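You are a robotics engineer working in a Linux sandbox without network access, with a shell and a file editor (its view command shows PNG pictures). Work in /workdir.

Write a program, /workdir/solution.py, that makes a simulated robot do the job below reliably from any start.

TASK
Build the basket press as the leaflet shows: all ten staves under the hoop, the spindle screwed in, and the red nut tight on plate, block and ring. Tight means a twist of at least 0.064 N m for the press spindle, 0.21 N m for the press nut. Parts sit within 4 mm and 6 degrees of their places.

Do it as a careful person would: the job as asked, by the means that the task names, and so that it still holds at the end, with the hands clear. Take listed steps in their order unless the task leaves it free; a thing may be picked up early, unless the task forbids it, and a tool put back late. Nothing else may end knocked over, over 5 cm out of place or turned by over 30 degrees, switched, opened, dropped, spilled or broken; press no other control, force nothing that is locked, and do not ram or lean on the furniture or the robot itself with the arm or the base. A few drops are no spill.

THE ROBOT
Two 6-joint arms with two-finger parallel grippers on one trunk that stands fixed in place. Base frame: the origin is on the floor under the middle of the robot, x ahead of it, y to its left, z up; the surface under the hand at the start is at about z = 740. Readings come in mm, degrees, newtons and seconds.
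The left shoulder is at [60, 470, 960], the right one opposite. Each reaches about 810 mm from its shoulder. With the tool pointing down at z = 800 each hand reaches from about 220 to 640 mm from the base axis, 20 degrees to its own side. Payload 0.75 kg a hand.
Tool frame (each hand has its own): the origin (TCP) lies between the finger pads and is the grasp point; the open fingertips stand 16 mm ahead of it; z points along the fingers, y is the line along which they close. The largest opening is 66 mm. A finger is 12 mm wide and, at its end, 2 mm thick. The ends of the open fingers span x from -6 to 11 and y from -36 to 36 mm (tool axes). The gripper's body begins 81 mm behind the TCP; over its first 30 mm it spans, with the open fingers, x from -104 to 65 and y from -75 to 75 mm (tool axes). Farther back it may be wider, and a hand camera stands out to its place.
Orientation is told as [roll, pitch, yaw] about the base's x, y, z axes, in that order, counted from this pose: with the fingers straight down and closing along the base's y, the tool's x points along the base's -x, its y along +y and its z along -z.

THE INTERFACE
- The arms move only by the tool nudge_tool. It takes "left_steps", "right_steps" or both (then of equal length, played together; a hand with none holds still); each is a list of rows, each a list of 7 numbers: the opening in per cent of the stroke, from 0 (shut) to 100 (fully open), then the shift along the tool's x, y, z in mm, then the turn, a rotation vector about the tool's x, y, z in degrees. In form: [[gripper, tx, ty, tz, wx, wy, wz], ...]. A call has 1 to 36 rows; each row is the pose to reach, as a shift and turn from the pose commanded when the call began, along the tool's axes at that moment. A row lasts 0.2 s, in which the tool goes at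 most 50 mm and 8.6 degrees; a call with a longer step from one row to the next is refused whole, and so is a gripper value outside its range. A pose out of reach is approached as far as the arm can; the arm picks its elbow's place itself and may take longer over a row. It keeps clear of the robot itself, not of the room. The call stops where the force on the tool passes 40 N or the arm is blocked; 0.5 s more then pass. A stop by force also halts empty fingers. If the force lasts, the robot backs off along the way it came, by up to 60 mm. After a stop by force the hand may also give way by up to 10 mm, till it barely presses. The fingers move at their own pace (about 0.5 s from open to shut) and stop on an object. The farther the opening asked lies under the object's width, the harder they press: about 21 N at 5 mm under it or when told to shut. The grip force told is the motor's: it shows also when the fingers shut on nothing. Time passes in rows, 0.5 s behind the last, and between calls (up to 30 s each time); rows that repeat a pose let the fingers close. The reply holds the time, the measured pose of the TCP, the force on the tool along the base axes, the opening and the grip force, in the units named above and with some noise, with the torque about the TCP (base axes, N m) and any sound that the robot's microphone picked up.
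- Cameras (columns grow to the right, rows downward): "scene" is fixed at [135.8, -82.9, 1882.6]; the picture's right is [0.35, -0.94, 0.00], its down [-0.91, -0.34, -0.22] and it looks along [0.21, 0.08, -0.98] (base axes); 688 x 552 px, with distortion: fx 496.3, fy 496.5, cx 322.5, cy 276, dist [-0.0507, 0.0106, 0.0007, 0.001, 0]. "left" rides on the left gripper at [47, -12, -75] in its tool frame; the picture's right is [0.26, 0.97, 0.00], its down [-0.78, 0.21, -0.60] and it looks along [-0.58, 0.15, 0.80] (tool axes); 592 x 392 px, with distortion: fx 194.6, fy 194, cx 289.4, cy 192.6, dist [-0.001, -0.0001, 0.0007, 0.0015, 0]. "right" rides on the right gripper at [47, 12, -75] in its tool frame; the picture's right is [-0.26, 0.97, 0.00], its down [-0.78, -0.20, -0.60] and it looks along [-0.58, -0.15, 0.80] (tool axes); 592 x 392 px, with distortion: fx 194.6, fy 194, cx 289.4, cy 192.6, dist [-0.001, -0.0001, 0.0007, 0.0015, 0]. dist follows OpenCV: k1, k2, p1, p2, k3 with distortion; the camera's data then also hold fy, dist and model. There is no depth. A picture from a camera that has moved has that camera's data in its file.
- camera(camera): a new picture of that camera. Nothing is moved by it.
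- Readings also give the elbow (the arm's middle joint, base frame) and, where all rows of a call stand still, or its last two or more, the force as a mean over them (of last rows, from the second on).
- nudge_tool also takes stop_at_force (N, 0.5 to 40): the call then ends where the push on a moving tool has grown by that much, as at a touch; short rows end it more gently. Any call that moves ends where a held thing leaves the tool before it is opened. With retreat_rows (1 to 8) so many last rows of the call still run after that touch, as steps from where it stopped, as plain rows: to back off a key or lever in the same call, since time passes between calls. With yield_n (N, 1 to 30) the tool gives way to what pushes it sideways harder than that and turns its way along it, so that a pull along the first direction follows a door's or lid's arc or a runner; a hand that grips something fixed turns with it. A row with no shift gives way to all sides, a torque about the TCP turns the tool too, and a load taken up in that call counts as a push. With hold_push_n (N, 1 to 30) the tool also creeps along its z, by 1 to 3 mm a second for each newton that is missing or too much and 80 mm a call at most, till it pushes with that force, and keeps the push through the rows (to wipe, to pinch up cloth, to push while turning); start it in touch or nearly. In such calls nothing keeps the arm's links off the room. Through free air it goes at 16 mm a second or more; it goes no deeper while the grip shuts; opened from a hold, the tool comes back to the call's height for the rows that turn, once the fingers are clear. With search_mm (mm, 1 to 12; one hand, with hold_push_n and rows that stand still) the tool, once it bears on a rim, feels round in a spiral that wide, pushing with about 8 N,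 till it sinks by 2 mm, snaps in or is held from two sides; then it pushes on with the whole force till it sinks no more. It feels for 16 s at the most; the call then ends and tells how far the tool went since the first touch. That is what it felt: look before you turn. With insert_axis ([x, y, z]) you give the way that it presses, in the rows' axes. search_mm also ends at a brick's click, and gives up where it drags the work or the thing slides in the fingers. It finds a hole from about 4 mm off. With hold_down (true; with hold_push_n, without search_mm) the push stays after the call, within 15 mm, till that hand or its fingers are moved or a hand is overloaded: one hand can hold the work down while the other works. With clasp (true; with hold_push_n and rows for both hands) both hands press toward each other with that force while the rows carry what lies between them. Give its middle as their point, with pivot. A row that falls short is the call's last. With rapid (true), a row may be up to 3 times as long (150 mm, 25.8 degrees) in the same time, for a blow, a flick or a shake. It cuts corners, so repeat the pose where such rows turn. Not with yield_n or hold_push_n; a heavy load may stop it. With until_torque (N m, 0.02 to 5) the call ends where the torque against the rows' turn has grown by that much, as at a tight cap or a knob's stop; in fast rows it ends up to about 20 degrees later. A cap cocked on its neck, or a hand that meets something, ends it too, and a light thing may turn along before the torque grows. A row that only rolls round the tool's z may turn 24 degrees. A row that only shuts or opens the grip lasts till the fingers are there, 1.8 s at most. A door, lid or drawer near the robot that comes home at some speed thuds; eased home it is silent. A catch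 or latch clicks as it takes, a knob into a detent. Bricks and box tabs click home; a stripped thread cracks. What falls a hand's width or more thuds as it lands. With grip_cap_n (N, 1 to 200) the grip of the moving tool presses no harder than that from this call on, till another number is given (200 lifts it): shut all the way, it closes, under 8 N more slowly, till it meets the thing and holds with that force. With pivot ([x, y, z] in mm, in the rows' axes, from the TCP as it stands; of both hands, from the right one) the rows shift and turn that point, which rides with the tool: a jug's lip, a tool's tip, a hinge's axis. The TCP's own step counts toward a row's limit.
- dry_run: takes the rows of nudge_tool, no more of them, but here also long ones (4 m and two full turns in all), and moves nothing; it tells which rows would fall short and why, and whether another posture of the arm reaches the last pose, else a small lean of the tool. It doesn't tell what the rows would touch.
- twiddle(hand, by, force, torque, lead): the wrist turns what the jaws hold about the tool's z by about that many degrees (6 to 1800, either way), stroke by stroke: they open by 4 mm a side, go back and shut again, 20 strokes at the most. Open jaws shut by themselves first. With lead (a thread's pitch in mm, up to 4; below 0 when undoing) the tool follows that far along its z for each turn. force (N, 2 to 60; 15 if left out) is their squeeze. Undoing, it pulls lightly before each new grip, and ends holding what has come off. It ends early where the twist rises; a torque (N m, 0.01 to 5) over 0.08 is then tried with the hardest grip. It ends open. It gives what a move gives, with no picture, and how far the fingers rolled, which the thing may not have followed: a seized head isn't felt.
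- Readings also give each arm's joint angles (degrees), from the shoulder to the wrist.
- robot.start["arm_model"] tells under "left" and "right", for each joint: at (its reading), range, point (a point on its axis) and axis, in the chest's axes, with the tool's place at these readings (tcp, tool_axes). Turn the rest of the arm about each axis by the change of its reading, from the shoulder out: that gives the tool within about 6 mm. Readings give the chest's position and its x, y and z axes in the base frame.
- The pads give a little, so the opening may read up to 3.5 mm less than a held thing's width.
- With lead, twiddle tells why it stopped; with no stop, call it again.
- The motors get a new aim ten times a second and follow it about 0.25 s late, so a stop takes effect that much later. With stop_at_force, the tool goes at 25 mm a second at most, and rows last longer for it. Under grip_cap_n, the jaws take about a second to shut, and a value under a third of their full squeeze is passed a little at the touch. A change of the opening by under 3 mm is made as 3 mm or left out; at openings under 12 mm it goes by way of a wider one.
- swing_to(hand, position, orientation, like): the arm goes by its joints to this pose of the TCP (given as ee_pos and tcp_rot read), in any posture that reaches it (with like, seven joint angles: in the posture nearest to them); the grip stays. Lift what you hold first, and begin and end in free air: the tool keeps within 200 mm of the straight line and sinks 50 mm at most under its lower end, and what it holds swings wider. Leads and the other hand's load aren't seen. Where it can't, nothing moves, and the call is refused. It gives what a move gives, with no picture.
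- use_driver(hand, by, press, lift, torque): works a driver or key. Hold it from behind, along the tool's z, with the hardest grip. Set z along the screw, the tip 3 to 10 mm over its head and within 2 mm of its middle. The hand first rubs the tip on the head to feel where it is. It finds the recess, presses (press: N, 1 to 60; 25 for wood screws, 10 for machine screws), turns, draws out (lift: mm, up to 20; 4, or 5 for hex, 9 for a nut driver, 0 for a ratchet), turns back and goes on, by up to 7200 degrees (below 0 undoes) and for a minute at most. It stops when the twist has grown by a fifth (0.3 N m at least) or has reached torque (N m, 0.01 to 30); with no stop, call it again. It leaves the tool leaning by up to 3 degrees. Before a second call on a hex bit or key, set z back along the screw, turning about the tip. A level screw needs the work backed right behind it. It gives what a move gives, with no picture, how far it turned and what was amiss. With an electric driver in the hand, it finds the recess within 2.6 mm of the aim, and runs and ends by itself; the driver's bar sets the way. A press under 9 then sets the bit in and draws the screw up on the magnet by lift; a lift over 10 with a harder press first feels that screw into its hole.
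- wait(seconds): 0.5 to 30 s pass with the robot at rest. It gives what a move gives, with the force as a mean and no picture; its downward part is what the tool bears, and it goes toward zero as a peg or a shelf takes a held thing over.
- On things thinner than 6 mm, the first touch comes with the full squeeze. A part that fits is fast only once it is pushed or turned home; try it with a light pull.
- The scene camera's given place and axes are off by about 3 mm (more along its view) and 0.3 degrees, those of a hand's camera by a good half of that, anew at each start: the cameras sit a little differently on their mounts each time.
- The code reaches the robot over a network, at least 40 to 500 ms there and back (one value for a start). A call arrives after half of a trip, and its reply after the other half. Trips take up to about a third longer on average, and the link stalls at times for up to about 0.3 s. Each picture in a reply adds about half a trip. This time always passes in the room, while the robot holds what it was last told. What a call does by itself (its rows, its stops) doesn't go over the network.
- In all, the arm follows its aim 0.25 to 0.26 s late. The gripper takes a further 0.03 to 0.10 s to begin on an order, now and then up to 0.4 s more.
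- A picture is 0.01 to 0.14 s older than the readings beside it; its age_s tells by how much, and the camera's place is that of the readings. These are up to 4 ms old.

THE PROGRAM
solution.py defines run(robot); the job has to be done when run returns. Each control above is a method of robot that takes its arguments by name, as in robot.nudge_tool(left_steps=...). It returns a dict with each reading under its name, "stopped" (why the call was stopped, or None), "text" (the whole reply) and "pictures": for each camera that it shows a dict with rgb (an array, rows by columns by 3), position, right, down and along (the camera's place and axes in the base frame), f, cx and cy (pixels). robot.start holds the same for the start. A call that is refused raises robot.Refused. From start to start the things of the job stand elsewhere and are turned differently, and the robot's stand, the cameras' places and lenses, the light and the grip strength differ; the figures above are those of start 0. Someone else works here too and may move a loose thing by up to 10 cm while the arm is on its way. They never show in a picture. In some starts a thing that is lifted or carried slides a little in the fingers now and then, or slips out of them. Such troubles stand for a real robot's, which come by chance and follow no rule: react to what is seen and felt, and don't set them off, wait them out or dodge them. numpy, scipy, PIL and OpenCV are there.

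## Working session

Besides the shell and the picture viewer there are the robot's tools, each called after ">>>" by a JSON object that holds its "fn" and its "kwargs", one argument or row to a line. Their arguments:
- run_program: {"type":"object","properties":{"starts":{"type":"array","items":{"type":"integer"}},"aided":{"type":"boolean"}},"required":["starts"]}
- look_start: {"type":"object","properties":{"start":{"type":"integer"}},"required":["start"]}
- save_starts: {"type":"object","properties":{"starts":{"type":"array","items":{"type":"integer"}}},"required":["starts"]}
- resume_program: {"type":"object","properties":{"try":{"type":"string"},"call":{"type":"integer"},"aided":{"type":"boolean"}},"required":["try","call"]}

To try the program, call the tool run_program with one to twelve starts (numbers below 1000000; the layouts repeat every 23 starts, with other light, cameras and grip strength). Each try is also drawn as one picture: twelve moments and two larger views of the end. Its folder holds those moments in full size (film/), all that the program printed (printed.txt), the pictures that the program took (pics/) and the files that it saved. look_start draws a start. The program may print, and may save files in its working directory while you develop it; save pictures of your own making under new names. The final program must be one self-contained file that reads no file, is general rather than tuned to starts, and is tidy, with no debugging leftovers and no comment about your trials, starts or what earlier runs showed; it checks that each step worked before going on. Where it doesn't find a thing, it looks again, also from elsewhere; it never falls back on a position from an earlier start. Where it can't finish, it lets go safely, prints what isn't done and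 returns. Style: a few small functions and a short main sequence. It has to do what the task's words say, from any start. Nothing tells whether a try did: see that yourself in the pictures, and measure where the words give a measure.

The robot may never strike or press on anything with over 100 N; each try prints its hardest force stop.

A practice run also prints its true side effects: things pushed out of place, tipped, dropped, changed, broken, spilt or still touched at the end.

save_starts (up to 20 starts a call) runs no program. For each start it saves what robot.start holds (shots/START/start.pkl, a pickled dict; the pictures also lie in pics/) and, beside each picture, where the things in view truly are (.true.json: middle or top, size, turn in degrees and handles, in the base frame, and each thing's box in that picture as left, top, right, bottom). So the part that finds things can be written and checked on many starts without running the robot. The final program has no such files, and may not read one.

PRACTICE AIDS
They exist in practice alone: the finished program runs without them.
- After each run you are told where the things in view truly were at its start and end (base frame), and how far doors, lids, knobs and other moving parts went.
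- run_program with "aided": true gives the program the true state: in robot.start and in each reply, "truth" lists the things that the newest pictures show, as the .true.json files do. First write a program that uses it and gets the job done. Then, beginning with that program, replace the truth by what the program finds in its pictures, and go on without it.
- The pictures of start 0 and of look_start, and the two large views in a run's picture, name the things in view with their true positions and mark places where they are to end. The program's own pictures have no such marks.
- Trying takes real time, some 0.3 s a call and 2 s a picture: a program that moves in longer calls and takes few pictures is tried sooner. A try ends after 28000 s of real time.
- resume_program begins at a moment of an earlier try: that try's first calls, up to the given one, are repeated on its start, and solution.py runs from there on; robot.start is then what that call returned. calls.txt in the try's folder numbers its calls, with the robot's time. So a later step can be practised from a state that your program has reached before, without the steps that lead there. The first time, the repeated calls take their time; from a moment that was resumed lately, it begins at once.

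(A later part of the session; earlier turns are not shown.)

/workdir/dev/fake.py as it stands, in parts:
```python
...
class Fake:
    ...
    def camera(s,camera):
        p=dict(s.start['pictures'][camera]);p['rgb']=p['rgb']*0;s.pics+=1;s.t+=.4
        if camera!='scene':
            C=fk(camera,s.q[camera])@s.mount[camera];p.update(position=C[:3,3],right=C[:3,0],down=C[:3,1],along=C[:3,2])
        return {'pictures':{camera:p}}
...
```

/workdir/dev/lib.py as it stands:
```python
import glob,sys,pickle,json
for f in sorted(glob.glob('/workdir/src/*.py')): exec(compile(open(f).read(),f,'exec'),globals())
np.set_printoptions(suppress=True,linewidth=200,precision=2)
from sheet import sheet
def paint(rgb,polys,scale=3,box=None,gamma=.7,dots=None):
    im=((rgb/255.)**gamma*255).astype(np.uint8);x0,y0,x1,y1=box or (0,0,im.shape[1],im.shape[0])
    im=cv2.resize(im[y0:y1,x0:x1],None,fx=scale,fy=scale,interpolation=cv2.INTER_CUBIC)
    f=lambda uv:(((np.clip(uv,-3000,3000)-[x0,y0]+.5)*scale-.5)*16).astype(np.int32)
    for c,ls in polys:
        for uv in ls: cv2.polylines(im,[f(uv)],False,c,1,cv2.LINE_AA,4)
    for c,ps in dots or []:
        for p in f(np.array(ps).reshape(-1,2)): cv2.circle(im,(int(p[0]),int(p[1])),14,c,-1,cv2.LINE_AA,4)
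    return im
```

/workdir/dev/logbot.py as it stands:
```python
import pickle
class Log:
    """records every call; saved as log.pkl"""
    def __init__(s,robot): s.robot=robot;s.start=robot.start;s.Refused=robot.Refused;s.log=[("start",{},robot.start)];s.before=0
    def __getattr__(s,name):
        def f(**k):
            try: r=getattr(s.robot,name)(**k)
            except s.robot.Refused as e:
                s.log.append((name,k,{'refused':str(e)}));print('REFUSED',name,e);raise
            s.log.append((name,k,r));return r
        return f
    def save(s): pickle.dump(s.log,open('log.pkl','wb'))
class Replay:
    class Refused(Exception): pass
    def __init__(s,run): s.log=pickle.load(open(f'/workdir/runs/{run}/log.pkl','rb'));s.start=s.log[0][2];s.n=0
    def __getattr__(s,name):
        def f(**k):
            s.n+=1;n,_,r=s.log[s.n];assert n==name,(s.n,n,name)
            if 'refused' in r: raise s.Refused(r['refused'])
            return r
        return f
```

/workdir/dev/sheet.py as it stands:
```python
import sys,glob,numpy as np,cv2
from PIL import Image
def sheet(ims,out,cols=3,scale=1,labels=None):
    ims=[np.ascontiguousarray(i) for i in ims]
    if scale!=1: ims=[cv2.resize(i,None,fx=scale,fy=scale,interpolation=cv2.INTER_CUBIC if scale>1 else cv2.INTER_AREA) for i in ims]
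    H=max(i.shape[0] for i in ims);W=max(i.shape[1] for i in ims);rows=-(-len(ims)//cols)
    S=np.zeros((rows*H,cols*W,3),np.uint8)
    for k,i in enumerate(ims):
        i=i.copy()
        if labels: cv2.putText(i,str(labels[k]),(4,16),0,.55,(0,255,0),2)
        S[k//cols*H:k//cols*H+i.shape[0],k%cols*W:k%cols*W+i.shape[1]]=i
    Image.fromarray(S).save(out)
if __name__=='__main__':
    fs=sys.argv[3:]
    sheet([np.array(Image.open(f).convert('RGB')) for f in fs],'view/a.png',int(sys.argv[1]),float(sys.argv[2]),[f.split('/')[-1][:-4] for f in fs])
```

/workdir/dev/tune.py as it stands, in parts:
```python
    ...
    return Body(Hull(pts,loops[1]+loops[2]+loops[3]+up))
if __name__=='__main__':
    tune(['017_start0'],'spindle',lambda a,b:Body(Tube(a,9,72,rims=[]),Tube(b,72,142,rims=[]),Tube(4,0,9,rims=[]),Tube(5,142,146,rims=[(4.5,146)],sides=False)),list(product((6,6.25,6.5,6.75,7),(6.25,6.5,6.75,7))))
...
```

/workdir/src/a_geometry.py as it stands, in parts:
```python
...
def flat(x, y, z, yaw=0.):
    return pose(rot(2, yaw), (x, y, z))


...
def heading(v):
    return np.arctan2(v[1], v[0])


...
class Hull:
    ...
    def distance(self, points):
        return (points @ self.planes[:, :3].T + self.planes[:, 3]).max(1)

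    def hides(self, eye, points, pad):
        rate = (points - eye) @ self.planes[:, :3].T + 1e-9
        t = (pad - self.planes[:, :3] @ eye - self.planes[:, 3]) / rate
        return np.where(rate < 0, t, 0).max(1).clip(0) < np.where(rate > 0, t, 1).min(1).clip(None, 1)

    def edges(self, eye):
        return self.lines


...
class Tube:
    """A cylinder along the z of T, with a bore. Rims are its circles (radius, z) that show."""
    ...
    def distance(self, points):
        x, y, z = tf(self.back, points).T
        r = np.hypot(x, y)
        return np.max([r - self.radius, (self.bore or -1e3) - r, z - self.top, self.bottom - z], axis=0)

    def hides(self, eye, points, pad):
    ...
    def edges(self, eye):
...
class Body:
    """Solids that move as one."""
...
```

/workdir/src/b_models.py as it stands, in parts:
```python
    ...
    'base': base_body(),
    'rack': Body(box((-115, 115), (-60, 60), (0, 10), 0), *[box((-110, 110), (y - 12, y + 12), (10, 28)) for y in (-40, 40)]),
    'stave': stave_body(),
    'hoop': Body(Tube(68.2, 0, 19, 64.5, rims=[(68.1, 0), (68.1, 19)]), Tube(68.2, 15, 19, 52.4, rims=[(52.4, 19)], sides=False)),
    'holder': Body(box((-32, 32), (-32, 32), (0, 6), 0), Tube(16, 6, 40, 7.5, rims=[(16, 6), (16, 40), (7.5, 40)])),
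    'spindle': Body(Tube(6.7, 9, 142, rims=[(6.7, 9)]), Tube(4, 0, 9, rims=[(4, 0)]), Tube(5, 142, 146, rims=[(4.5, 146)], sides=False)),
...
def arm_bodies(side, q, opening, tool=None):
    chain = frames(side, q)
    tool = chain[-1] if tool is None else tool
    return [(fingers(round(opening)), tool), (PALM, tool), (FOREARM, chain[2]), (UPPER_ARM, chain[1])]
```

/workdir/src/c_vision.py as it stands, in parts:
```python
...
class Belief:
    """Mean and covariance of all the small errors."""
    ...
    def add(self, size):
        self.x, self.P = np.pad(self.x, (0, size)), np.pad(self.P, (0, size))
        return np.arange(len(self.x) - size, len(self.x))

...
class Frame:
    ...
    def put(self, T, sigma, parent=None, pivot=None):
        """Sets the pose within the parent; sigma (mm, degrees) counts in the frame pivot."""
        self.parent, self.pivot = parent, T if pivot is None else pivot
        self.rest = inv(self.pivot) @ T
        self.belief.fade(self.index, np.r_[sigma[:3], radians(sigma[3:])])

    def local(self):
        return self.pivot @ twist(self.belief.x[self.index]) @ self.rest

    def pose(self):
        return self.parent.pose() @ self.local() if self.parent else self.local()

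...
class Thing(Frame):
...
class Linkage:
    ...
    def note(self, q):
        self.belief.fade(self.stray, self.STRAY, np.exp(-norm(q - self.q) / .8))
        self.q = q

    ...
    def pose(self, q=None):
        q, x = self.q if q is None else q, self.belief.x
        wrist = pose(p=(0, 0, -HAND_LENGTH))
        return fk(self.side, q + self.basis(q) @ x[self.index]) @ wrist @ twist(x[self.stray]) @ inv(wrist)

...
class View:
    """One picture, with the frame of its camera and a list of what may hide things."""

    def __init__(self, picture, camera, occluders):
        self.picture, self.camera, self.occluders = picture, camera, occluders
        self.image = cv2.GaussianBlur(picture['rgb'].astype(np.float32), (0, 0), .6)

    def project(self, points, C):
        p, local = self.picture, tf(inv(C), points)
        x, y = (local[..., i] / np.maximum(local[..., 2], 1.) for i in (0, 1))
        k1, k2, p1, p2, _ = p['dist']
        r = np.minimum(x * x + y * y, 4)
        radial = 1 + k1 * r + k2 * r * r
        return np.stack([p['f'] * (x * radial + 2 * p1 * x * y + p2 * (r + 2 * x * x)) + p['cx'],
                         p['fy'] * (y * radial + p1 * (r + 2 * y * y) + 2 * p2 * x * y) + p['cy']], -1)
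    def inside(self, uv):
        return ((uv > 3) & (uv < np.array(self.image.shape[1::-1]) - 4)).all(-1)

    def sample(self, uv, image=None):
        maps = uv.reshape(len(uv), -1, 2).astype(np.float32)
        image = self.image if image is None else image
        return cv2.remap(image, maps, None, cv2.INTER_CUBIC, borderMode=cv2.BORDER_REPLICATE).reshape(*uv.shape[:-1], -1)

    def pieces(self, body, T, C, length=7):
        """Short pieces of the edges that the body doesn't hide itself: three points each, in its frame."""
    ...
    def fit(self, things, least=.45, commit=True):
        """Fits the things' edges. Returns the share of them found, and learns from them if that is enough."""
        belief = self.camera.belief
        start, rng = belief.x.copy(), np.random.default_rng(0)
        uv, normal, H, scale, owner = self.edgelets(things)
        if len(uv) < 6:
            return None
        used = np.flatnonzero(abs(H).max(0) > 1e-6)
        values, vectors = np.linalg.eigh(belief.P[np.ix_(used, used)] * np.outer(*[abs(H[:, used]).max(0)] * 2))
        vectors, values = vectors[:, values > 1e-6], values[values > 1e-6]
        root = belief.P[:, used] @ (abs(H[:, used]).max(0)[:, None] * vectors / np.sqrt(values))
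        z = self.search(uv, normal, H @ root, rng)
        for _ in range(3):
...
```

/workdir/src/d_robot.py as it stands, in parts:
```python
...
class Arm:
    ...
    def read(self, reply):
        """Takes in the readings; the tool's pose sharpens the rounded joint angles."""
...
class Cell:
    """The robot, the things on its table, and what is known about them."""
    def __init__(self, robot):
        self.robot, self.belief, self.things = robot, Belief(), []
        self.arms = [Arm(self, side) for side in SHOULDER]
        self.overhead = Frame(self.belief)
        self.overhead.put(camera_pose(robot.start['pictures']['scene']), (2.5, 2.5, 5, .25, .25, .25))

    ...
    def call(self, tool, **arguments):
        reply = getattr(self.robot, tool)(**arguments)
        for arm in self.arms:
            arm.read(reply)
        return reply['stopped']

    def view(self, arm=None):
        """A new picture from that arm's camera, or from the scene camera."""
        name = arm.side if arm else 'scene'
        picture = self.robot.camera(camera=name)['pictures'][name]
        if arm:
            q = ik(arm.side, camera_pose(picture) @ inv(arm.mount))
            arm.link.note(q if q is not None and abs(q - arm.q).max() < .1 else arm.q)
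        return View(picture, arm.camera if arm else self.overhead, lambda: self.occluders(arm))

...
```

```bash
cd /workdir && python3 - <<'E'
import re
p='src/c_vision.py';s=open(p).read()
s=s.replace('''    """One picture, with the frame of its camera and a list of what may hide things."""

    def __init__(self, picture, camera, occluders):
        self.picture, self.camera, self.occluders = picture, camera, occluders
        self.image = cv2.GaussianBlur(picture['rgb'].astype(np.float32), (0, 0), .6)
''','''    """One picture, with the frame of its camera, the things about, and each arm's joints and opening."""

    def __init__(self, picture, camera, things, stances):
        self.picture, self.camera, self.things, self.stances = picture, camera, things, stances
        self.image = cv2.GaussianBlur(picture['rgb'].astype(np.float32), (0, 0), .6)

    def eye(self):
        link = self.camera.parent
        return link.pose(self.stances[link][0]) @ self.camera.local() if link else self.camera.pose()

    def occluders(self):
        found = [(thing.body, thing.pose(), thing) for thing in self.things]
        for link, (q, opening) in self.stances.items():
            bodies = arm_bodies(link.side, q, opening, link.pose(q))
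            found += [(body, T, link) for body, T in bodies[:1 if link is self.camera.parent else None]]
        return found
''')
s=s.replace('''        belief = self.camera.belief
        start, rng = belief.x.copy(), np.random.default_rng(0)
''','''        link = self.camera.parent
        if link is None:
            return self.adjust(things, least, commit)
        now = link.q
        link.note(self.stances[link][0])
        share = self.adjust(things, least, commit)
        link.note(now)
        return share

    def adjust(self, things, least, commit):
        belief = self.camera.belief
        start, rng = belief.x.copy(), np.random.default_rng(0)
''')
open(p,'w').write(s)
p='src/d_robot.py';s=open(p).read()
i=s.index("        return View(picture, arm.camera")
s=s[:i]+'''        return View(picture, arm.camera if arm else self.overhead, self.things, {a.link: (a.q, a.width) for a in self.arms})
'''
s=s.replace("self.robot, self.belief, self.things = robot, Belief(), []","self.robot, self.belief, self.things, self.fences = robot, Belief(), [], []")
open(p,'w').write(s)
E
cat > dev/sv.py <<'E'
"survey logs -> (cell, views, truth)"
from lib import *
from logbot import Replay
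def load(s):
    r=Replay(glob.glob(f'/workdir/runs/02[89]_start{s}')[0].split('/')[-1]);c=Cell(r);views=[];T={};st={}
    for n,k,rep in r.log:
        for t in rep.get('truth') or []:
            if t['name']=='oak stave': st[tuple(t['centre'])]=t
            else: T[t['name']]=t
    while r.n+1<len(r.log):
        n,k,_=r.log[r.n+1]
        if n=='camera': views.append(c.view({a.side:a for a in c.arms}.get(k['camera'])))
        else: c.call(n)
    tr={}
    for name,kind in (('basket hoop','hoop'),('press plate','plate'),('pressure block','block'),('thrust ring','ring'),('press spindle','holder'),('press nut','nut')):
        t=T[name];tr[kind]=flat(*t['centre'][:2],740,radians(t['yaw']-90*(kind=='nut')))
    tr['rack']=flat(*np.mean(list(st),0)[:2],740,radians(list(st.values())[0]['yaw']));assert len(st)==10
    return c,views,tr,T
E
cat > dev/t12.py <<'E'
from sv import *
import time
from scipy import fft,ndimage
STEP=2.
def plan_edges(parts):
    eye,out=np.array([0,0,1e5]),{}
    for body,T in parts:
        for line in (tf(T,l) for s in body.solids for l in s.edges(tf(inv(T),eye))):
            for a,b in pairwise(line):
                if abs(a[2]-b[2])<.1:
                    n=int(norm(b-a)/STEP)+1;P=a+(np.arange(n)[:,None]+.5)/n*(b-a)
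                    P=P[~np.any([s.hides(tf(inv(U),eye),tf(inv(U),P),-.6) for B,U in parts for s in B.solids],axis=0)]
                    out.setdefault(round(a[2]/4)*4,[]).extend((p[0]+1j*p[1],norm(b-a)/n*np.exp(2j*heading(b-a))) for p in P)
    return {z:np.array(v).T for z,v in out.items() if v}
def field(view,X,Y,z):
    uv=view.project(np.dstack([X,Y,0*X+TABLE+z]),view.eye());im=np.log(view.sample(uv).clip(0)+12)
    g=cv2.Sobel(im,-1,1,0)-1j*cv2.Sobel(im,-1,0,1)
    return ((g*g).sum(2)/((abs(g)**2).sum(2)+K**2)*view.inside(uv)).astype(np.complex64)
K=.5
def scores(parts,views,yaws,slack,xs=(130,898),ys=(-700,596)):
    X,Y=np.meshgrid(np.arange(*xs,STEP),np.arange(*ys,STEP),indexing='ij');E=plan_edges(parts);total=sum(abs(d).sum() for p,d in E.values())
    F=[{z:fft.fft2(field(v,X,Y,z)) for z in E} for v in views];out=[]
    for yaw in yaws:
        Tm={}
        for z,(p,d) in E.items():
            k=np.zeros(X.shape,np.complex64);q=p*np.exp(1j*yaw)/STEP;np.add.at(k,(np.rint(q.real).astype(int),np.rint(q.imag).astype(int)),d*np.exp(2j*yaw)/total);Tm[z]=fft.fft2(k).conj()
        w=2*int(slack/STEP)+1
        out.append(sum(cv2.blur(cv2.dilate(fft.ifft2(sum(f[z]*Tm[z] for z in E)).real.clip(0),np.ones((w,w)))**2,(w//2|1,w//2|1)) for f in F))
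    return X,Y,np.array(out)
if __name__=='__main__':
  ims=[]
  for s in map(int,sys.argv[1:]):
    c,views,tr,_=load(s);t=time.time()
    yaws=radians(np.arange(-18,18,6));X,Y,S=scores([(BODIES['base'],np.eye(4))],views,yaws,24)
    k,i,j=np.unravel_index(S.argmax(),S.shape);M=S.max(0);far=np.hypot(X-X[i,j],Y-Y[i,j])>70
    base=Thing(c.belief,'base');base.put(flat(X[i,j],Y[i,j],740,yaws[k]),(12,12,.2,.1,.1,4));c.things.append(base)
    sh=[v.fit([base]) for v in views]
    print(s,X[i,j],Y[i,j],np.degrees(yaws[k]).round(),'%.2f %.2f'%(S.max(),M[far].max()),np.array([x or 0 for x in sh]),base.pose()[:2,3],'%.1f'%np.degrees(heading(base.pose()[:,0])),'%.1fs'%(time.time()-t))
E
python3 dev/t12.py $(seq 0 22)
```

```text
0 546.0 38.0 0.0 2.41 0.29 [0.81 0.   0.68 0.78 0.55 0.   0.56 0.78 0.59] [537.22  33.9 ] -0.2 2.0s
1 534.0 36.0 0.0 1.80 0.26 [0.82 0.   0.5  0.68 0.49 0.   0.54 0.89 0.79] [538.1   37.94] 1.1 1.6s
2 556.0 44.0 0.0 1.36 0.29 [0.82 0.   0.64 0.77 0.8  0.   0.54 0.64 0.74] [535.95  28.64] -7.0 1.7s
3 536.0 38.0 0.0 1.87 0.28 [0.78 0.   0.78 0.95 0.85 0.   0.88 0.97 0.9 ] [538.48  32.61] 0.0 1.8s
4 552.0 94.0 0.0 1.91 0.41 [0.   0.   0.87 0.94 0.81 0.   0.5  0.9  0.85] [542.21  82.51] -0.2 1.8s
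5 604.0 -4.0 0.0 1.66 0.39 [0.   0.   0.54 0.28 0.31 0.   0.6  0.69 0.61] [600.04 -16.53] -2.4 1.7s
6 536.0 28.0 0.0 1.31 0.22 [0.78 0.   0.68 0.7  0.77 0.   0.4  0.76 0.87] [539.5   36.03] 2.7 1.8s
7 532.0 30.0 0.0 2.18 0.35 [0.85 0.   0.42 0.88 0.7  0.   0.43 0.76 0.62] [545.62  36.44] 0.1 1.8s
8 540.0 -80.0 0.0 1.78 0.33 [0.9  0.   0.7  0.88 0.84 0.   0.65 0.38 0.39] [549.63 -60.22] -0.1 1.7s
9 548.0 36.0 0.0 2.47 0.46 [0.91 0.   0.75 0.95 0.92 0.   0.41 0.84 0.72] [539.39  33.4 ] -0.2 1.7s
10 540.0 120.0 0.0 1.85 0.28 [0.89 0.39 0.89 0.92 0.79 0.   0.21 0.25 0.  ] [541.05 142.51] 0.2 1.7s
11 532.0 -62.0 0.0 1.58 0.23 [0.   0.   0.53 0.91 0.82 0.   0.68 0.94 0.81] [542.87 -60.89] 0.7 1.6s
12 528.0 -12.0 0.0 1.28 0.29 [0.84 0.   0.47 0.8  0.76 0.   0.53 0.92 0.85] [543.94 -16.93] 0.4 1.3s
13 544.0 40.0 0.0 1.71 0.47 [0.84 0.   0.35 0.82 0.63 0.   0.41 0.58 0.44] [533.44  34.09] 0.4 1.8s
14 538.0 38.0 0.0 2.30 0.24 [0.   0.   0.64 0.94 0.86 0.   0.39 0.85 0.69] [542.51  32.15] -1.3 1.7s
15 542.0 -58.0 0.0 1.74 0.34 [0.97 0.   0.27 0.91 0.75 0.   0.44 0.92 0.85] [542.82 -65.9 ] 0.1 1.8s
16 588.0 -8.0 0.0 1.95 0.39 [0.88 0.   0.46 0.83 0.83 0.   0.41 0.69 0.38] [595.59  -9.46] 0.2 1.8s
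17 536.0 90.0 0.0 1.83 0.25 [0.83 0.   0.87 0.94 0.88 0.   0.44 0.89 0.9 ] [546.37  83.53] -0.2 1.8s
18 546.0 44.0 -6.0 1.12 0.31 [0.84 0.   0.44 0.6  0.5  0.   0.41 0.98 0.98] [541.99  23.71] -2.0 1.8s
19 550.0 32.0 0.0 2.00 0.30 [0.78 0.   0.53 0.4  0.57 0.   0.37 0.94 0.82] [544.61  31.97] 0.3 1.6s
20 552.0 90.0 0.0 2.16 0.39 [0.95 0.   0.34 0.79 0.66 0.   0.81 0.9  0.94] [542.08  83.53] -0.1 1.3s
21 542.0 -166.0 0.0 1.47 0.42 [0.85 0.   0.   0.88 0.   0.83 0.87 0.84 0.77] [ 543.65 -164.24] 0.1 1.7s
22 538.0 32.0 0.0 1.61 0.30 [0.54 0.   0.51 0.89 0.85 0.   0.72 0.74 0.7 ] [540.74  29.71] -3.4 1.8s
```

```bash
cd /workdir && cat > dev/t13.py <<'E'
from t12 import *
def settle(things,views,least=.55):
    trial=[]
    for v in views:
        s=v.fit(things,commit=False)
        if s: trial.append((v.last.count*s**3,v))
    return [v.fit(things,least) or 0 for _,v in sorted(trial,key=lambda t:-t[0])]
KITS={'rack':[('stave',S) for S in SLOTS],'holder':[('spindle',flat(0,0,6))]}
YAWS={'base':(360,6),'rack':(180,3),'nut':(180,8),'holder':(90,10)}
for s in map(int,sys.argv[1:]):
    c,views,tr,_=load(s);t=time.time();print('---',s)
    taken=[]
    for kind in ('base','rack','hoop','plate','nut','holder','block','ring'):
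        span,step=YAWS.get(kind,(1,1));yaws=radians(np.arange(0,span,step))
        parts=[(BODIES[k],T) for k,T in [(kind,np.eye(4))]+KITS.get(kind,[])]
        X,Y,S=scores(parts,views,yaws,24 if kind=='base' else 8)
        for th in c.things:
            if th.parent is None:
                T=th.pose();P=tf(inv(T),np.dstack([X,Y,0*X+TABLE+3]).reshape(-1,3));S[:,(np.min([b.distance(P) for b in th.body.solids],0)<8).reshape(X.shape)]=0
        k,i,j=np.unravel_index(S.argmax(),S.shape);M=S.max(0);far=np.hypot(X-X[i,j],Y-Y[i,j])>40
        th=Thing(c.belief,kind);sg=12 if kind=='base' else 6;th.put(flat(X[i,j],Y[i,j],740,yaws[k]),(sg,sg,.2,.1,.1,step*.7));c.things.append(th);group=[th]
        for kk,T in KITS.get(kind,[]):
            ch=Thing(c.belief,kk);ch.put(T,[.3,.3,.1,.3,.2,.3],th);c.things.append(ch);group.append(ch)
        sh=settle(group,views);P=th.pose()
        e=(P[:2,3]-tr[kind][:2,3],(np.degrees(heading(P[:,0])-heading(tr[kind][:,0]))+span/2)%span-span/2) if kind in tr else (P[:2,3],np.degrees(heading(P[:,0])))
        print('%7s %.2f %.2f'%(kind,S.max(),M[far].max()),e[0].round(),'%.1f'%e[1],np.array(sh),'%.0fs'%(time.time()-t),'BAD'*int(kind in tr and norm(e[0])>20))
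E
python3 dev/t13.py 0 1 2 3 4 5
```

```text
--- 0
   base 2.41 1.33 [536.  39.] 0.2 [0.82 0.82 0.81 0.6  0.72 0.65 0.62] 4s 
   rack 0.38 0.32 [-8.  2.] 0.5 [0.7  0.7  0.59 0.56 0.62 0.54 0.45] 13s 
   hoop 2.57 0.63 [-8.  5.] 0.0 [0.92 0.82 0.87 0.78 0.8  0.88] 14s 
  plate 1.17 0.60 [-6.  8.] 0.0 [0.76 0.68 0.65 0.56 0.67] 16s 
    nut 1.17 0.66 [-6.  2.] 5.1 [0.8  0.7  0.5  0.62] 19s 
 holder 0.37 0.35 [-7.  8.] -0.2 [0.81 0.56 0.5  0.47 0.5 ] 23s 
  block 1.72 0.63 [-3.  3.] 0.0 [0.88 0.75 0.59] 24s 
   ring 2.22 0.72 [-5.  3.] -0.0 [0.69 0.76 0.56 0.47] 26s 
--- 1
   base 1.80 1.11 [544.  37.] 0.4 [0.93 0.78 0.81 0.54 0.42 0.7  0.87] 5s 
   rack 0.56 0.29 [-0. -1.] -0.2 [0.7  0.7  0.66 0.56 0.53 0.61] 12s 
   hoop 1.69 0.35 [ 1. -0.] 0.0 [0.93 0.96 0.79 0.94 0.94] 14s 
  plate 1.80 0.61 [2. 2.] -0.0 [0.64 0.72 0.65 0.69 0.54] 16s 
    nut 1.23 0.69 [ 3. -1.] 0.2 [0.77 0.6  0.62 0.55] 19s 
 holder 0.44 0.36 [2. 2.] 0.4 [0.72 0.72 0.6  0.67 0.67] 23s 
  block 2.73 0.61 [2. 3.] 0.0 [0.7  0.76 0.74 0.7  0.61] 25s 
   ring 1.96 0.53 [3. 2.] -0.0 [0.83 0.75 0.61 0.56] 26s 
--- 2
   base 1.36 0.83 [535.  30.] -143.8 [0.94 0.63 0.91 0.8  0.75 0.77 0.7 ] 6s 
   rack 0.78 0.50 [-8. -6.] -0.6 [0.84 0.86 0.83 0.83 0.71 0.76] 15s 
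   hoop 1.65 0.30 [-9. -3.] 0.0 [0.98 0.95 0.98 0.87 0.93 0.79 0.85] 17s 
  plate 1.28 0.44 [-11.  -5.] 0.0 [0.75 0.68 0.7  0.89 0.7  0.63] 19s 
    nut 1.21 0.45 [-9. -5.] -0.7 [0.85 0.71 0.68] 22s 
 holder 0.87 0.33 [-10.  -2.] -0.9 [0.69 0.67 0.54 0.62 0.52] 27s 
  block 2.40 0.43 [-13.  -4.] 0.0 [0.78 0.68 0.6  0.71 0.61] 28s 
   ring 1.69 0.52 [-9. -2.] 0.0 [0.85 0.76 0.62 0.52] 30s 
--- 3
   base 1.87 1.31 [539.  33.] 0.2 [0.98 0.95 0.88 0.76 0.92 0.89 0.8 ] 6s 
   rack 0.62 0.42 [-5. -3.] 0.2 [0.79 0.8  0.8  0.72 0.76 0.67] 16s 
   hoop 1.42 0.31 [-3. -2.] -0.0 [0.99 0.95 0.78 0.62 1.  ] 17s 
  plate 1.95 0.42 [-4.  1.] 0.0 [0.71 0.71 0.69 0.61 0.59] 20s 
    nut 1.09 0.66 [-4. -2.] 1.1 [0.73 0.66 0.67] 23s 
 holder 0.90 0.35 [-5.  1.] -0.4 [0.74 0.68 0.64 0.51 0.58 0.65] 27s 
  block 2.34 0.77 [-7.  0.] 0.0 [0.72 0.75 0.71 0.71 0.42] 29s 
   ring 2.24 0.64 [-3.  1.] 0.0 [0.84 0.84 0.67 0.7 ] 30s 
--- 4
   base 1.91 1.30 [541.  81.] -0.5 [0.93 0.91 0.86 0.81 0.84 0.78] 5s 
   rack 0.29 0.25 [ 2. -6.] -0.8 [0.82 0.74 0.77 0.75 0.84 0.54 0.58] 13s 
   hoop 1.50 0.25 [-2. -3.] -0.0 [0.97 0.9  0.91 0.81 0.67] 14s 
  plate 0.97 0.44 [-2. -4.] 0.0 [0.67 0.71 0.62 0.53 0.58 0.88] 16s 
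    nut 1.23 0.49 [ 1. -3.] -0.4 [0.85 0.67 0.64] 19s 
 holder 0.87 0.34 [ 1. -1.] -0.0 [0.76 0.65 0.7  0.66 0.58] 22s 
  block 2.08 0.43 [0. 0.] 0.0 [0.96 0.85 0.76 0.5  0.6 ] 23s 
   ring 1.41 0.42 [-0. -1.] -0.0 [0.7  0.79 0.64] 24s 
--- 5
   base 1.66 1.29 [589. -11.] 1.0 [0.9  0.9  0.66 0.7  0.72 0.8 ] 3s 
   rack 0.64 0.40 [-3.  2.] 0.2 [0.81 0.79 0.68 0.75 0.45 0.53] 10s 
   hoop 1.09 0.20 [-3.  1.] 0.0 [0.97 0.9  0.85 0.71] 11s 
  plate 0.53 0.45 [-1.  4.] -0.0 [0.62 0.63 0.69] 13s 
    nut 0.63 0.53 [-7.  2.] 4.9 [0.73 0.65] 15s 
 holder 0.67 0.44 [-1.  3.] 0.5 [0.94 0.61 0.58 0.63 0.56 0.33] 18s 
  block 0.54 0.46 [-1.  2.] 0.0 [0.75 0.71] 19s 
   ring 1.66 0.60 [0. 3.] 0.0 [0.71 0.71 0.74 0.65] 20s 
```

```bash
cd /workdir && sed -i "s/YAWS={'base':(360,6)/YAWS={'base':(36,6)/; s/yaws=radians(np.arange(0,span,step))/yaws=radians(np.arange(-span\/2,span\/2,step))/" dev/t13.py && cat >> dev/t13.py <<'E'
    c.robot=None;pickle.dump((c,views),open(f'/tmp/sv{s}.pkl','wb'))
E
(python3 dev/t13.py $(seq 0 11) > /tmp/a.txt &  python3 dev/t13.py $(seq 12 22) > /tmp/b.txt; wait); cat /tmp/a.txt /tmp/b.txt | awk '/---/{s=$2} !/---/{ if ($1=="base" || /BAD/ || $2<1.25*$3) print s,$0}'
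```

```text
0    base 2.41 1.33 [536.  39.] 0.2 [0.82 0.82 0.81 0.6  0.72 0.65 0.62] 3s 
0    rack 0.38 0.32 [-8.  2.] 0.5 [0.71 0.72 0.58 0.57 0.6  0.54 0.45] 13s 
0  holder 0.41 0.36 [-7.  8.] -0.1 [0.79 0.5  0.5  0.47 0.5 ] 25s 
1    base 1.80 1.11 [544.  37.] 0.4 [0.93 0.78 0.81 0.54 0.42 0.7  0.87] 2s 
2    base 1.36 0.82 [533.  30.] -0.0 [0.96 0.95 0.93 0.83 0.78 0.72 0.84] 2s 
3    base 1.87 1.31 [539.  33.] 0.2 [0.98 0.95 0.88 0.76 0.92 0.89 0.8 ] 2s 
4    base 1.91 1.30 [541.  81.] -0.5 [0.93 0.91 0.86 0.81 0.84 0.78] 2s 
4    rack 0.29 0.25 [ 2. -6.] -0.8 [0.82 0.75 0.78 0.75 0.84 0.54 0.58] 11s 
5    base 1.66 1.29 [589. -11.] 1.0 [0.9  0.9  0.66 0.7  0.72 0.8 ] 3s 
5   plate 0.53 0.46 [-1.  4.] 0.5 [0.62 0.63 0.69] 21s 
5     nut 0.63 0.54 [-7.  2.] 4.2 [0.59 0.55] 23s 
5   block 0.54 0.45 [-1.  2.] -0.5 [0.75 0.71] 31s 
6    base 1.31 0.84 [538.  41.] 0.2 [0.96 0.84 0.64 0.91 0.86 0.84 0.85] 2s 
7    base 2.18 1.33 [545.  37.] 0.0 [0.85 0.84 0.7  0.76 0.77 0.55 0.53] 2s 
8    base 1.78 0.99 [548. -60.] -0.1 [0.93 0.9  0.91 0.86 0.85 0.86 0.87] 3s 
9    base 2.47 1.65 [538.  35.] -0.2 [0.95 0.89 0.9  0.84 0.82 0.7  0.67] 3s 
10    base 1.85 1.16 [542. 143.] 0.3 [0.93 0.89 0.89 0.8  0.36 0.   0.18] 3s 
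10  holder 0.29 0.26 [247. 255.] 10.2 [0.57 0.39 0.43 0.38 0.25] 26s BAD
10   block 1.26 0.61 [  4. -24.] 0.5 [0.77 0.74 0.18 0.33 0.16] 29s BAD
10    ring 0.90 0.81 [-6. 12.] 0.5 [0.8  0.58 0.14 0.06 0.   0.11] 31s 
11    base 1.58 0.93 [543. -66.] -0.0 [0.94 0.92 0.83 0.86 0.8  0.84] 2s 
12    base 1.28 0.75 [550. -18.] 0.0 [0.94 0.72 0.86 0.51 0.77 0.63 0.82] 2s 
12  holder 0.47 0.43 [ 7. -1.] 0.8 [0.76 0.68 0.55 0.6  0.52 0.44] 27s 
13    base 1.71 0.98 [536.  39.] 1.6 [0.8  0.75 0.65 0.61 0.54 0.6  0.69] 2s 
13  holder 0.46 0.43 [-2.  3.] 0.6 [0.65 0.52 0.5  0.4  0.67 0.67] 24s 
14    base 2.30 1.34 [541.  34.] -0.1 [0.93 0.87 0.86 0.84 0.7  0.66] 2s 
15    base 1.74 1.08 [541. -69.] -0.1 [0.97 0.91 0.91 0.85 0.74 0.88 0.65] 2s 
16    base 1.95 1.00 [596. -12.] 0.3 [0.95 0.88 0.88 0.64 0.6  0.8  0.47] 3s 
17    base 1.83 1.13 [546.  84.] -0.2 [0.93 0.89 0.88 0.85 0.82 0.93 0.8 ] 2s 
18    base 1.12 0.92 [541.  23.] -1.1 [0.98 0.63 0.96 0.95 0.54 0.47 0.93] 2s 
18    rack 0.48 0.39 [-3. -8.] -0.7 [0.68 0.54 0.67 0.77 0.55 0.55] 12s 
19    base 2.00 1.02 [541.  34.] 0.3 [0.94 0.89 0.79 0.7  0.81 0.79 0.83] 2s 
19  holder 0.35 0.30 [137.  21.] 18.0 [0.3  0.23 0.2  0.18 0.21] 23s BAD
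19   block 0.47 0.38 [176. 250.] 0.5 [0.62 0.47 0.57 0.22] 25s BAD
20    base 2.16 1.50 [540.  86.] 0.1 [0.96 0.91 0.79 0.73 0.79 0.62 0.94] 3s 
21    base 1.47 1.08 [ 545. -164.] 0.2 [0.87 0.85 0.64 0.84 0.86 0.86] 2s 
22    base 1.61 1.17 [541.  32.] -0.1 [0.92 0.97 0.8  0.85 0.85 0.93 0.54] 2s 
```

```bash
cd /workdir && cat > dev/t14.py <<'E'
from sv import *
def overlay(v,things,size=200,scale=4,bare=False):
    C=v.eye();L=[]
    for t in things:
        T=t.pose();P=tf(T,v.pieces(t.body,T,C,5));L+=list(v.project(P,C))
    c=np.array(L)[:,1];c=(c.min(0)+c.max(0))/2;h,w=v.image.shape[:2]
    x0=int(np.clip(c[0]-size/2,0,w-size));y0=int(np.clip(c[1]-size/2,0,h-size))
    return paint(v.picture['rgb'],[] if bare else [((0,255,0),L)],scale,(x0,y0,x0+size,y0+size),.8)
if __name__=='__main__':
  ims=[]
  for s,kind,k,size in ((13,'holder',6,100),(3,'holder',6,100),(3,'rack',2,200),(21,'rack',3,200),(15,'rack',2,200),(17,'rack',3,200)):
    c,views=pickle.load(open(f'/tmp/sv{s}.pkl','rb'));th=[t for t in c.things if t.kind==kind]
    views[k].fit(th+[t for t in c.things if t.parent is th[0]],.3)
    ims+=[overlay(views[k],th,size,480//size if size<200 else 2.4,b) for b in (1,0)]
  sheet(ims,'view/a.png',4)
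E
python3 dev/t14.py
```

```text
(no output)
```

View /workdir/view/a.png

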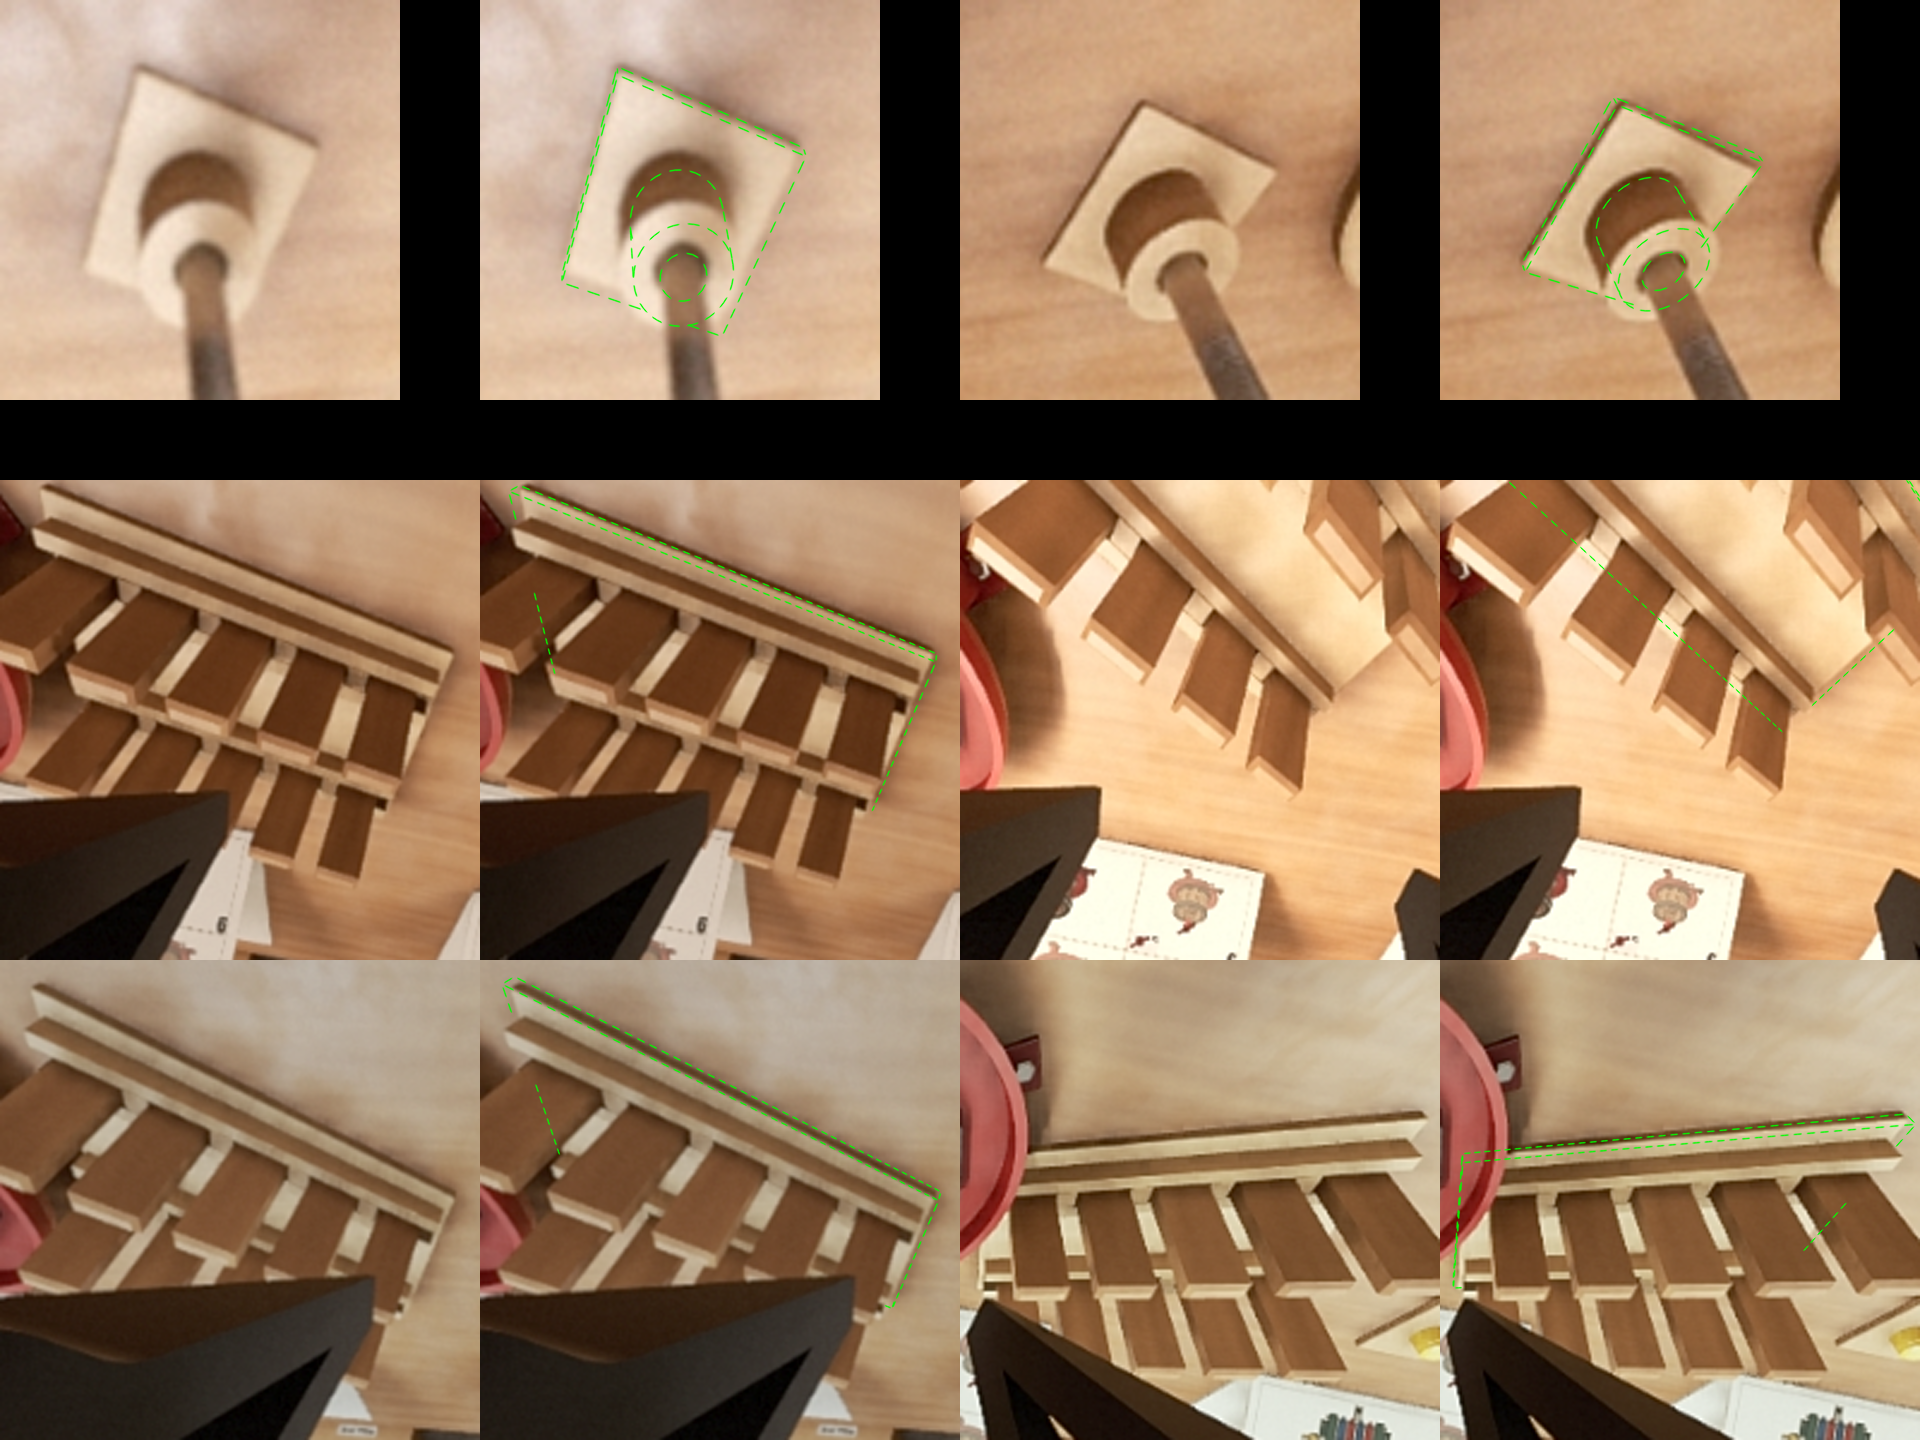

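```bash
cd /workdir && cat > dev/tune2.py <<'E'
"coordinate descent of a body's dimensions on stored survey views; the children pin the pose"
from sv import *
def descend(kind,make,p,steps,starts,rounds=2,own=False):
    data=[]
    for s in starts:
        c,views=pickle.load(open(f'/tmp/sv{s}.pkl','rb'));th=next(t for t in c.things if t.kind==kind);kids=[t for t in c.things if t.parent is th]
        for t in c.things: t.body=BODIES[t.kind]
        th.body=make(*p)
        for v in views[1:]:
            sh=v.fit(kids+[th],commit=False)
            if sh and sh>.5 and v.last.count>40: data.append((v,th,kids))
    print(len(data),'views')
    def score(p):
        b=make(*p);num=den=0
        for v,th,kids in data:
            th.body=b
            if v.fit([th]+kids,commit=False) is not None:
                f=v.last;m=f.owner==0;num+=(f.found*np.exp(-(f.offset/.7)**2))[m].sum();den+=m.sum()
        return num/den
    p=list(p);best=score(p)
    for r in range(rounds):
        for i,d in enumerate(steps):
            if not d: continue
            for k in (-2,-1,1,2) if r==0 else (-.5,.5):
                q=list(p);q[i]=(base if k!=-2 and k!=-.5 else (base:=p[i]))+k*d;sc=score(q)
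                if sc>best: best,p=sc,q
        print(kind,np.array(p),'%.3f'%best,flush=True)
    return p
if __name__=='__main__':
  if sys.argv[1]=='holder':
    descend('holder',lambda a,h,r,H,b:Body(box((-a,a),(-a,a),(0,h),0),Tube(r,h,H,b,rims=[(r,h),(r,H),(b,H)])),[32,6,19,36,8.5],[1,1,1,2,.5],[0,1,2,3,4,6,7,8,13,14,15,17],3)
  else:
    descend('rack',lambda a,b,h,i,o,H:Body(box((-a,a),(-b,b),(0,h),0),*[box((-a,a),(y+u,y+w),(h,H),0) for y in (-40,40) for u,w in ((-o,-i),(i,o))]),[112,64,10,6.5,14,30],[1.5,1.5,1,.7,1.5,2],[1,3,8,15,17],3)
E
(python3 dev/tune2.py holder & python3 dev/tune2.py rack; wait)
```

```text
31 views
holder [32.   5.  19.  40.   8.5] 0.626
holder [31.5   5.5  19.5  40.    8.75] 0.713
holder [31.5  6.  19.5 40.   8.5] 0.718
26 views
rack [112.   64.   12.    5.8  14.   28. ] 0.631
rack [112.    64.75  11.5    5.8   14.    28.  ] 0.658
rack [112.    64.75  11.5    5.8   14.    28.  ] 0.658
```

```bash
cd /workdir && python3 - <<'E'
p='src/b_models.py';s=open(p).read()
s=s.replace("""Body(box((-115, 115), (-60, 60), (0, 10), 0), *[box((-110, 110), (y - 12, y + 12), (10, 28)) for y in (-40, 40)])""",
"""Body(box((-112, 112), (-65, 65), (0, 10), 0), *[box((-112, 112), (y - 4.1, y + 4.1), (10, 28), 0) for y in (-50, -30, 30, 50)])""")
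s=s.replace("""Body(box((-32, 32), (-32, 32), (0, 6), 0), Tube(16, 6, 40, 7.5, rims=[(16, 6), (16, 40), (7.5, 40)]))""",
"""Body(box((-31.5, 31.5), (-31.5, 31.5), (0, 6), 0), Tube(19.5, 6, 40, 8.5, rims=[(19.5, 6), (19.5, 40), (8.5, 40)]))""")
open(p,'w').write(s)
E
cat > dev/t15.py <<'E'
from sv import *
ims=[]
for s in (0,9,12,15,16,21):
    c,views=pickle.load(open(f'/tmp/sv{s}.pkl','rb'));b=c.things[0].pose()
    for k in (0,):
        v=views[k];P=b[:3,3]+np.array([(150,-220,0),(150,220,0),(245,220,262),(245,-220,262),(150,-220,0)])
        ims.append(paint(v.picture['rgb'],[((0,255,0),[v.project(P,v.eye())])],1,None,.8))
sheet(ims,'view/a.png',3,.95)
E
python3 dev/t15.py
```

```text
(no output)
```

View /workdir/view/a.png

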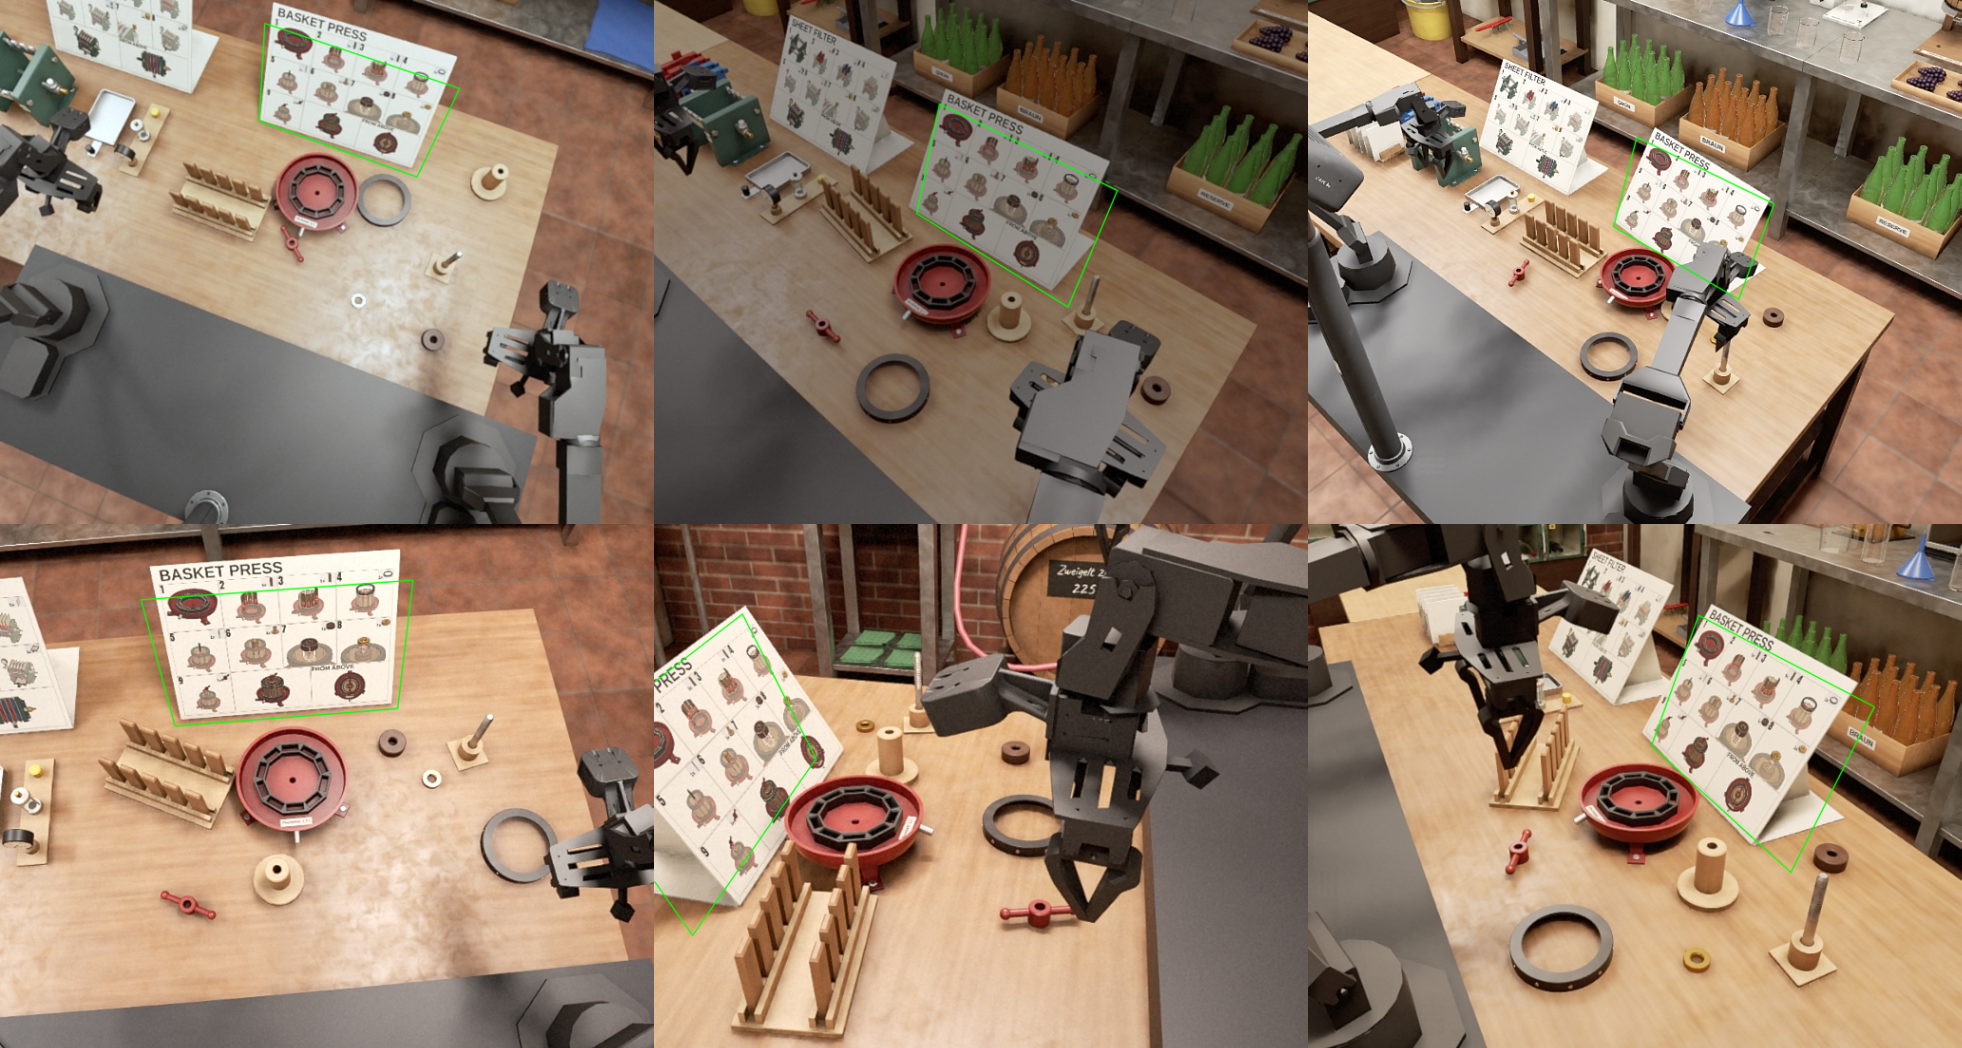

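```bash
cd /workdir && cat > dev/t16.py <<'E'
from sv import *
from scipy.optimize import least_squares
obs={0:([(260,118),(410,168),(456,56),(273,2)],(0,0)),9:([(909,203),(1051,291),(1111,158),(946,88)],(654,0)),15:([(182,720),(393,703),(400,549),(150,565)],(0,524)),21:([(1643,740),(1756,843),(1858,676),(1713,604)],(1308,524))}
V={s:pickle.load(open(f'/tmp/sv{s}.pkl','rb')) for s in obs}
def res(p):
    w,d,h=p[:3];out=[]
    for i,(s,(uv,o)) in enumerate(obs.items()):
        v=V[s][1][0];T=flat(p[3+3*i],p[4+3*i],740,p[5+3*i])
        out.append(v.project(tf(T,[(0,w,0),(0,-w,0),(d,-w,h),(d,w,h)]),v.eye())-(np.array(uv)-o)/.95)
    return np.ravel(out)
r=least_squares(res,[210,120,260]+[700,0,0]*4);print(r.x[:3],r.x[3:].reshape(-1,3)*[1,1,57.3],abs(r.fun).max(),[V[s][0].things[0].pose()[:2,3] for s in obs])
E
python3 dev/t16.py
```

```text
[206.71 146.58 266.2 ] [[697.12  49.29   1.61]
 [701.23  73.86   1.06]
 [704.16 -70.89  -0.01]
 [696.54 -99.07  -2.08]] 6.268800832761656 [array([536.01,  38.06]), array([539.51,  33.81]), array([542.27, -68.33]), array([ 545.63, -163.5 ])]
```

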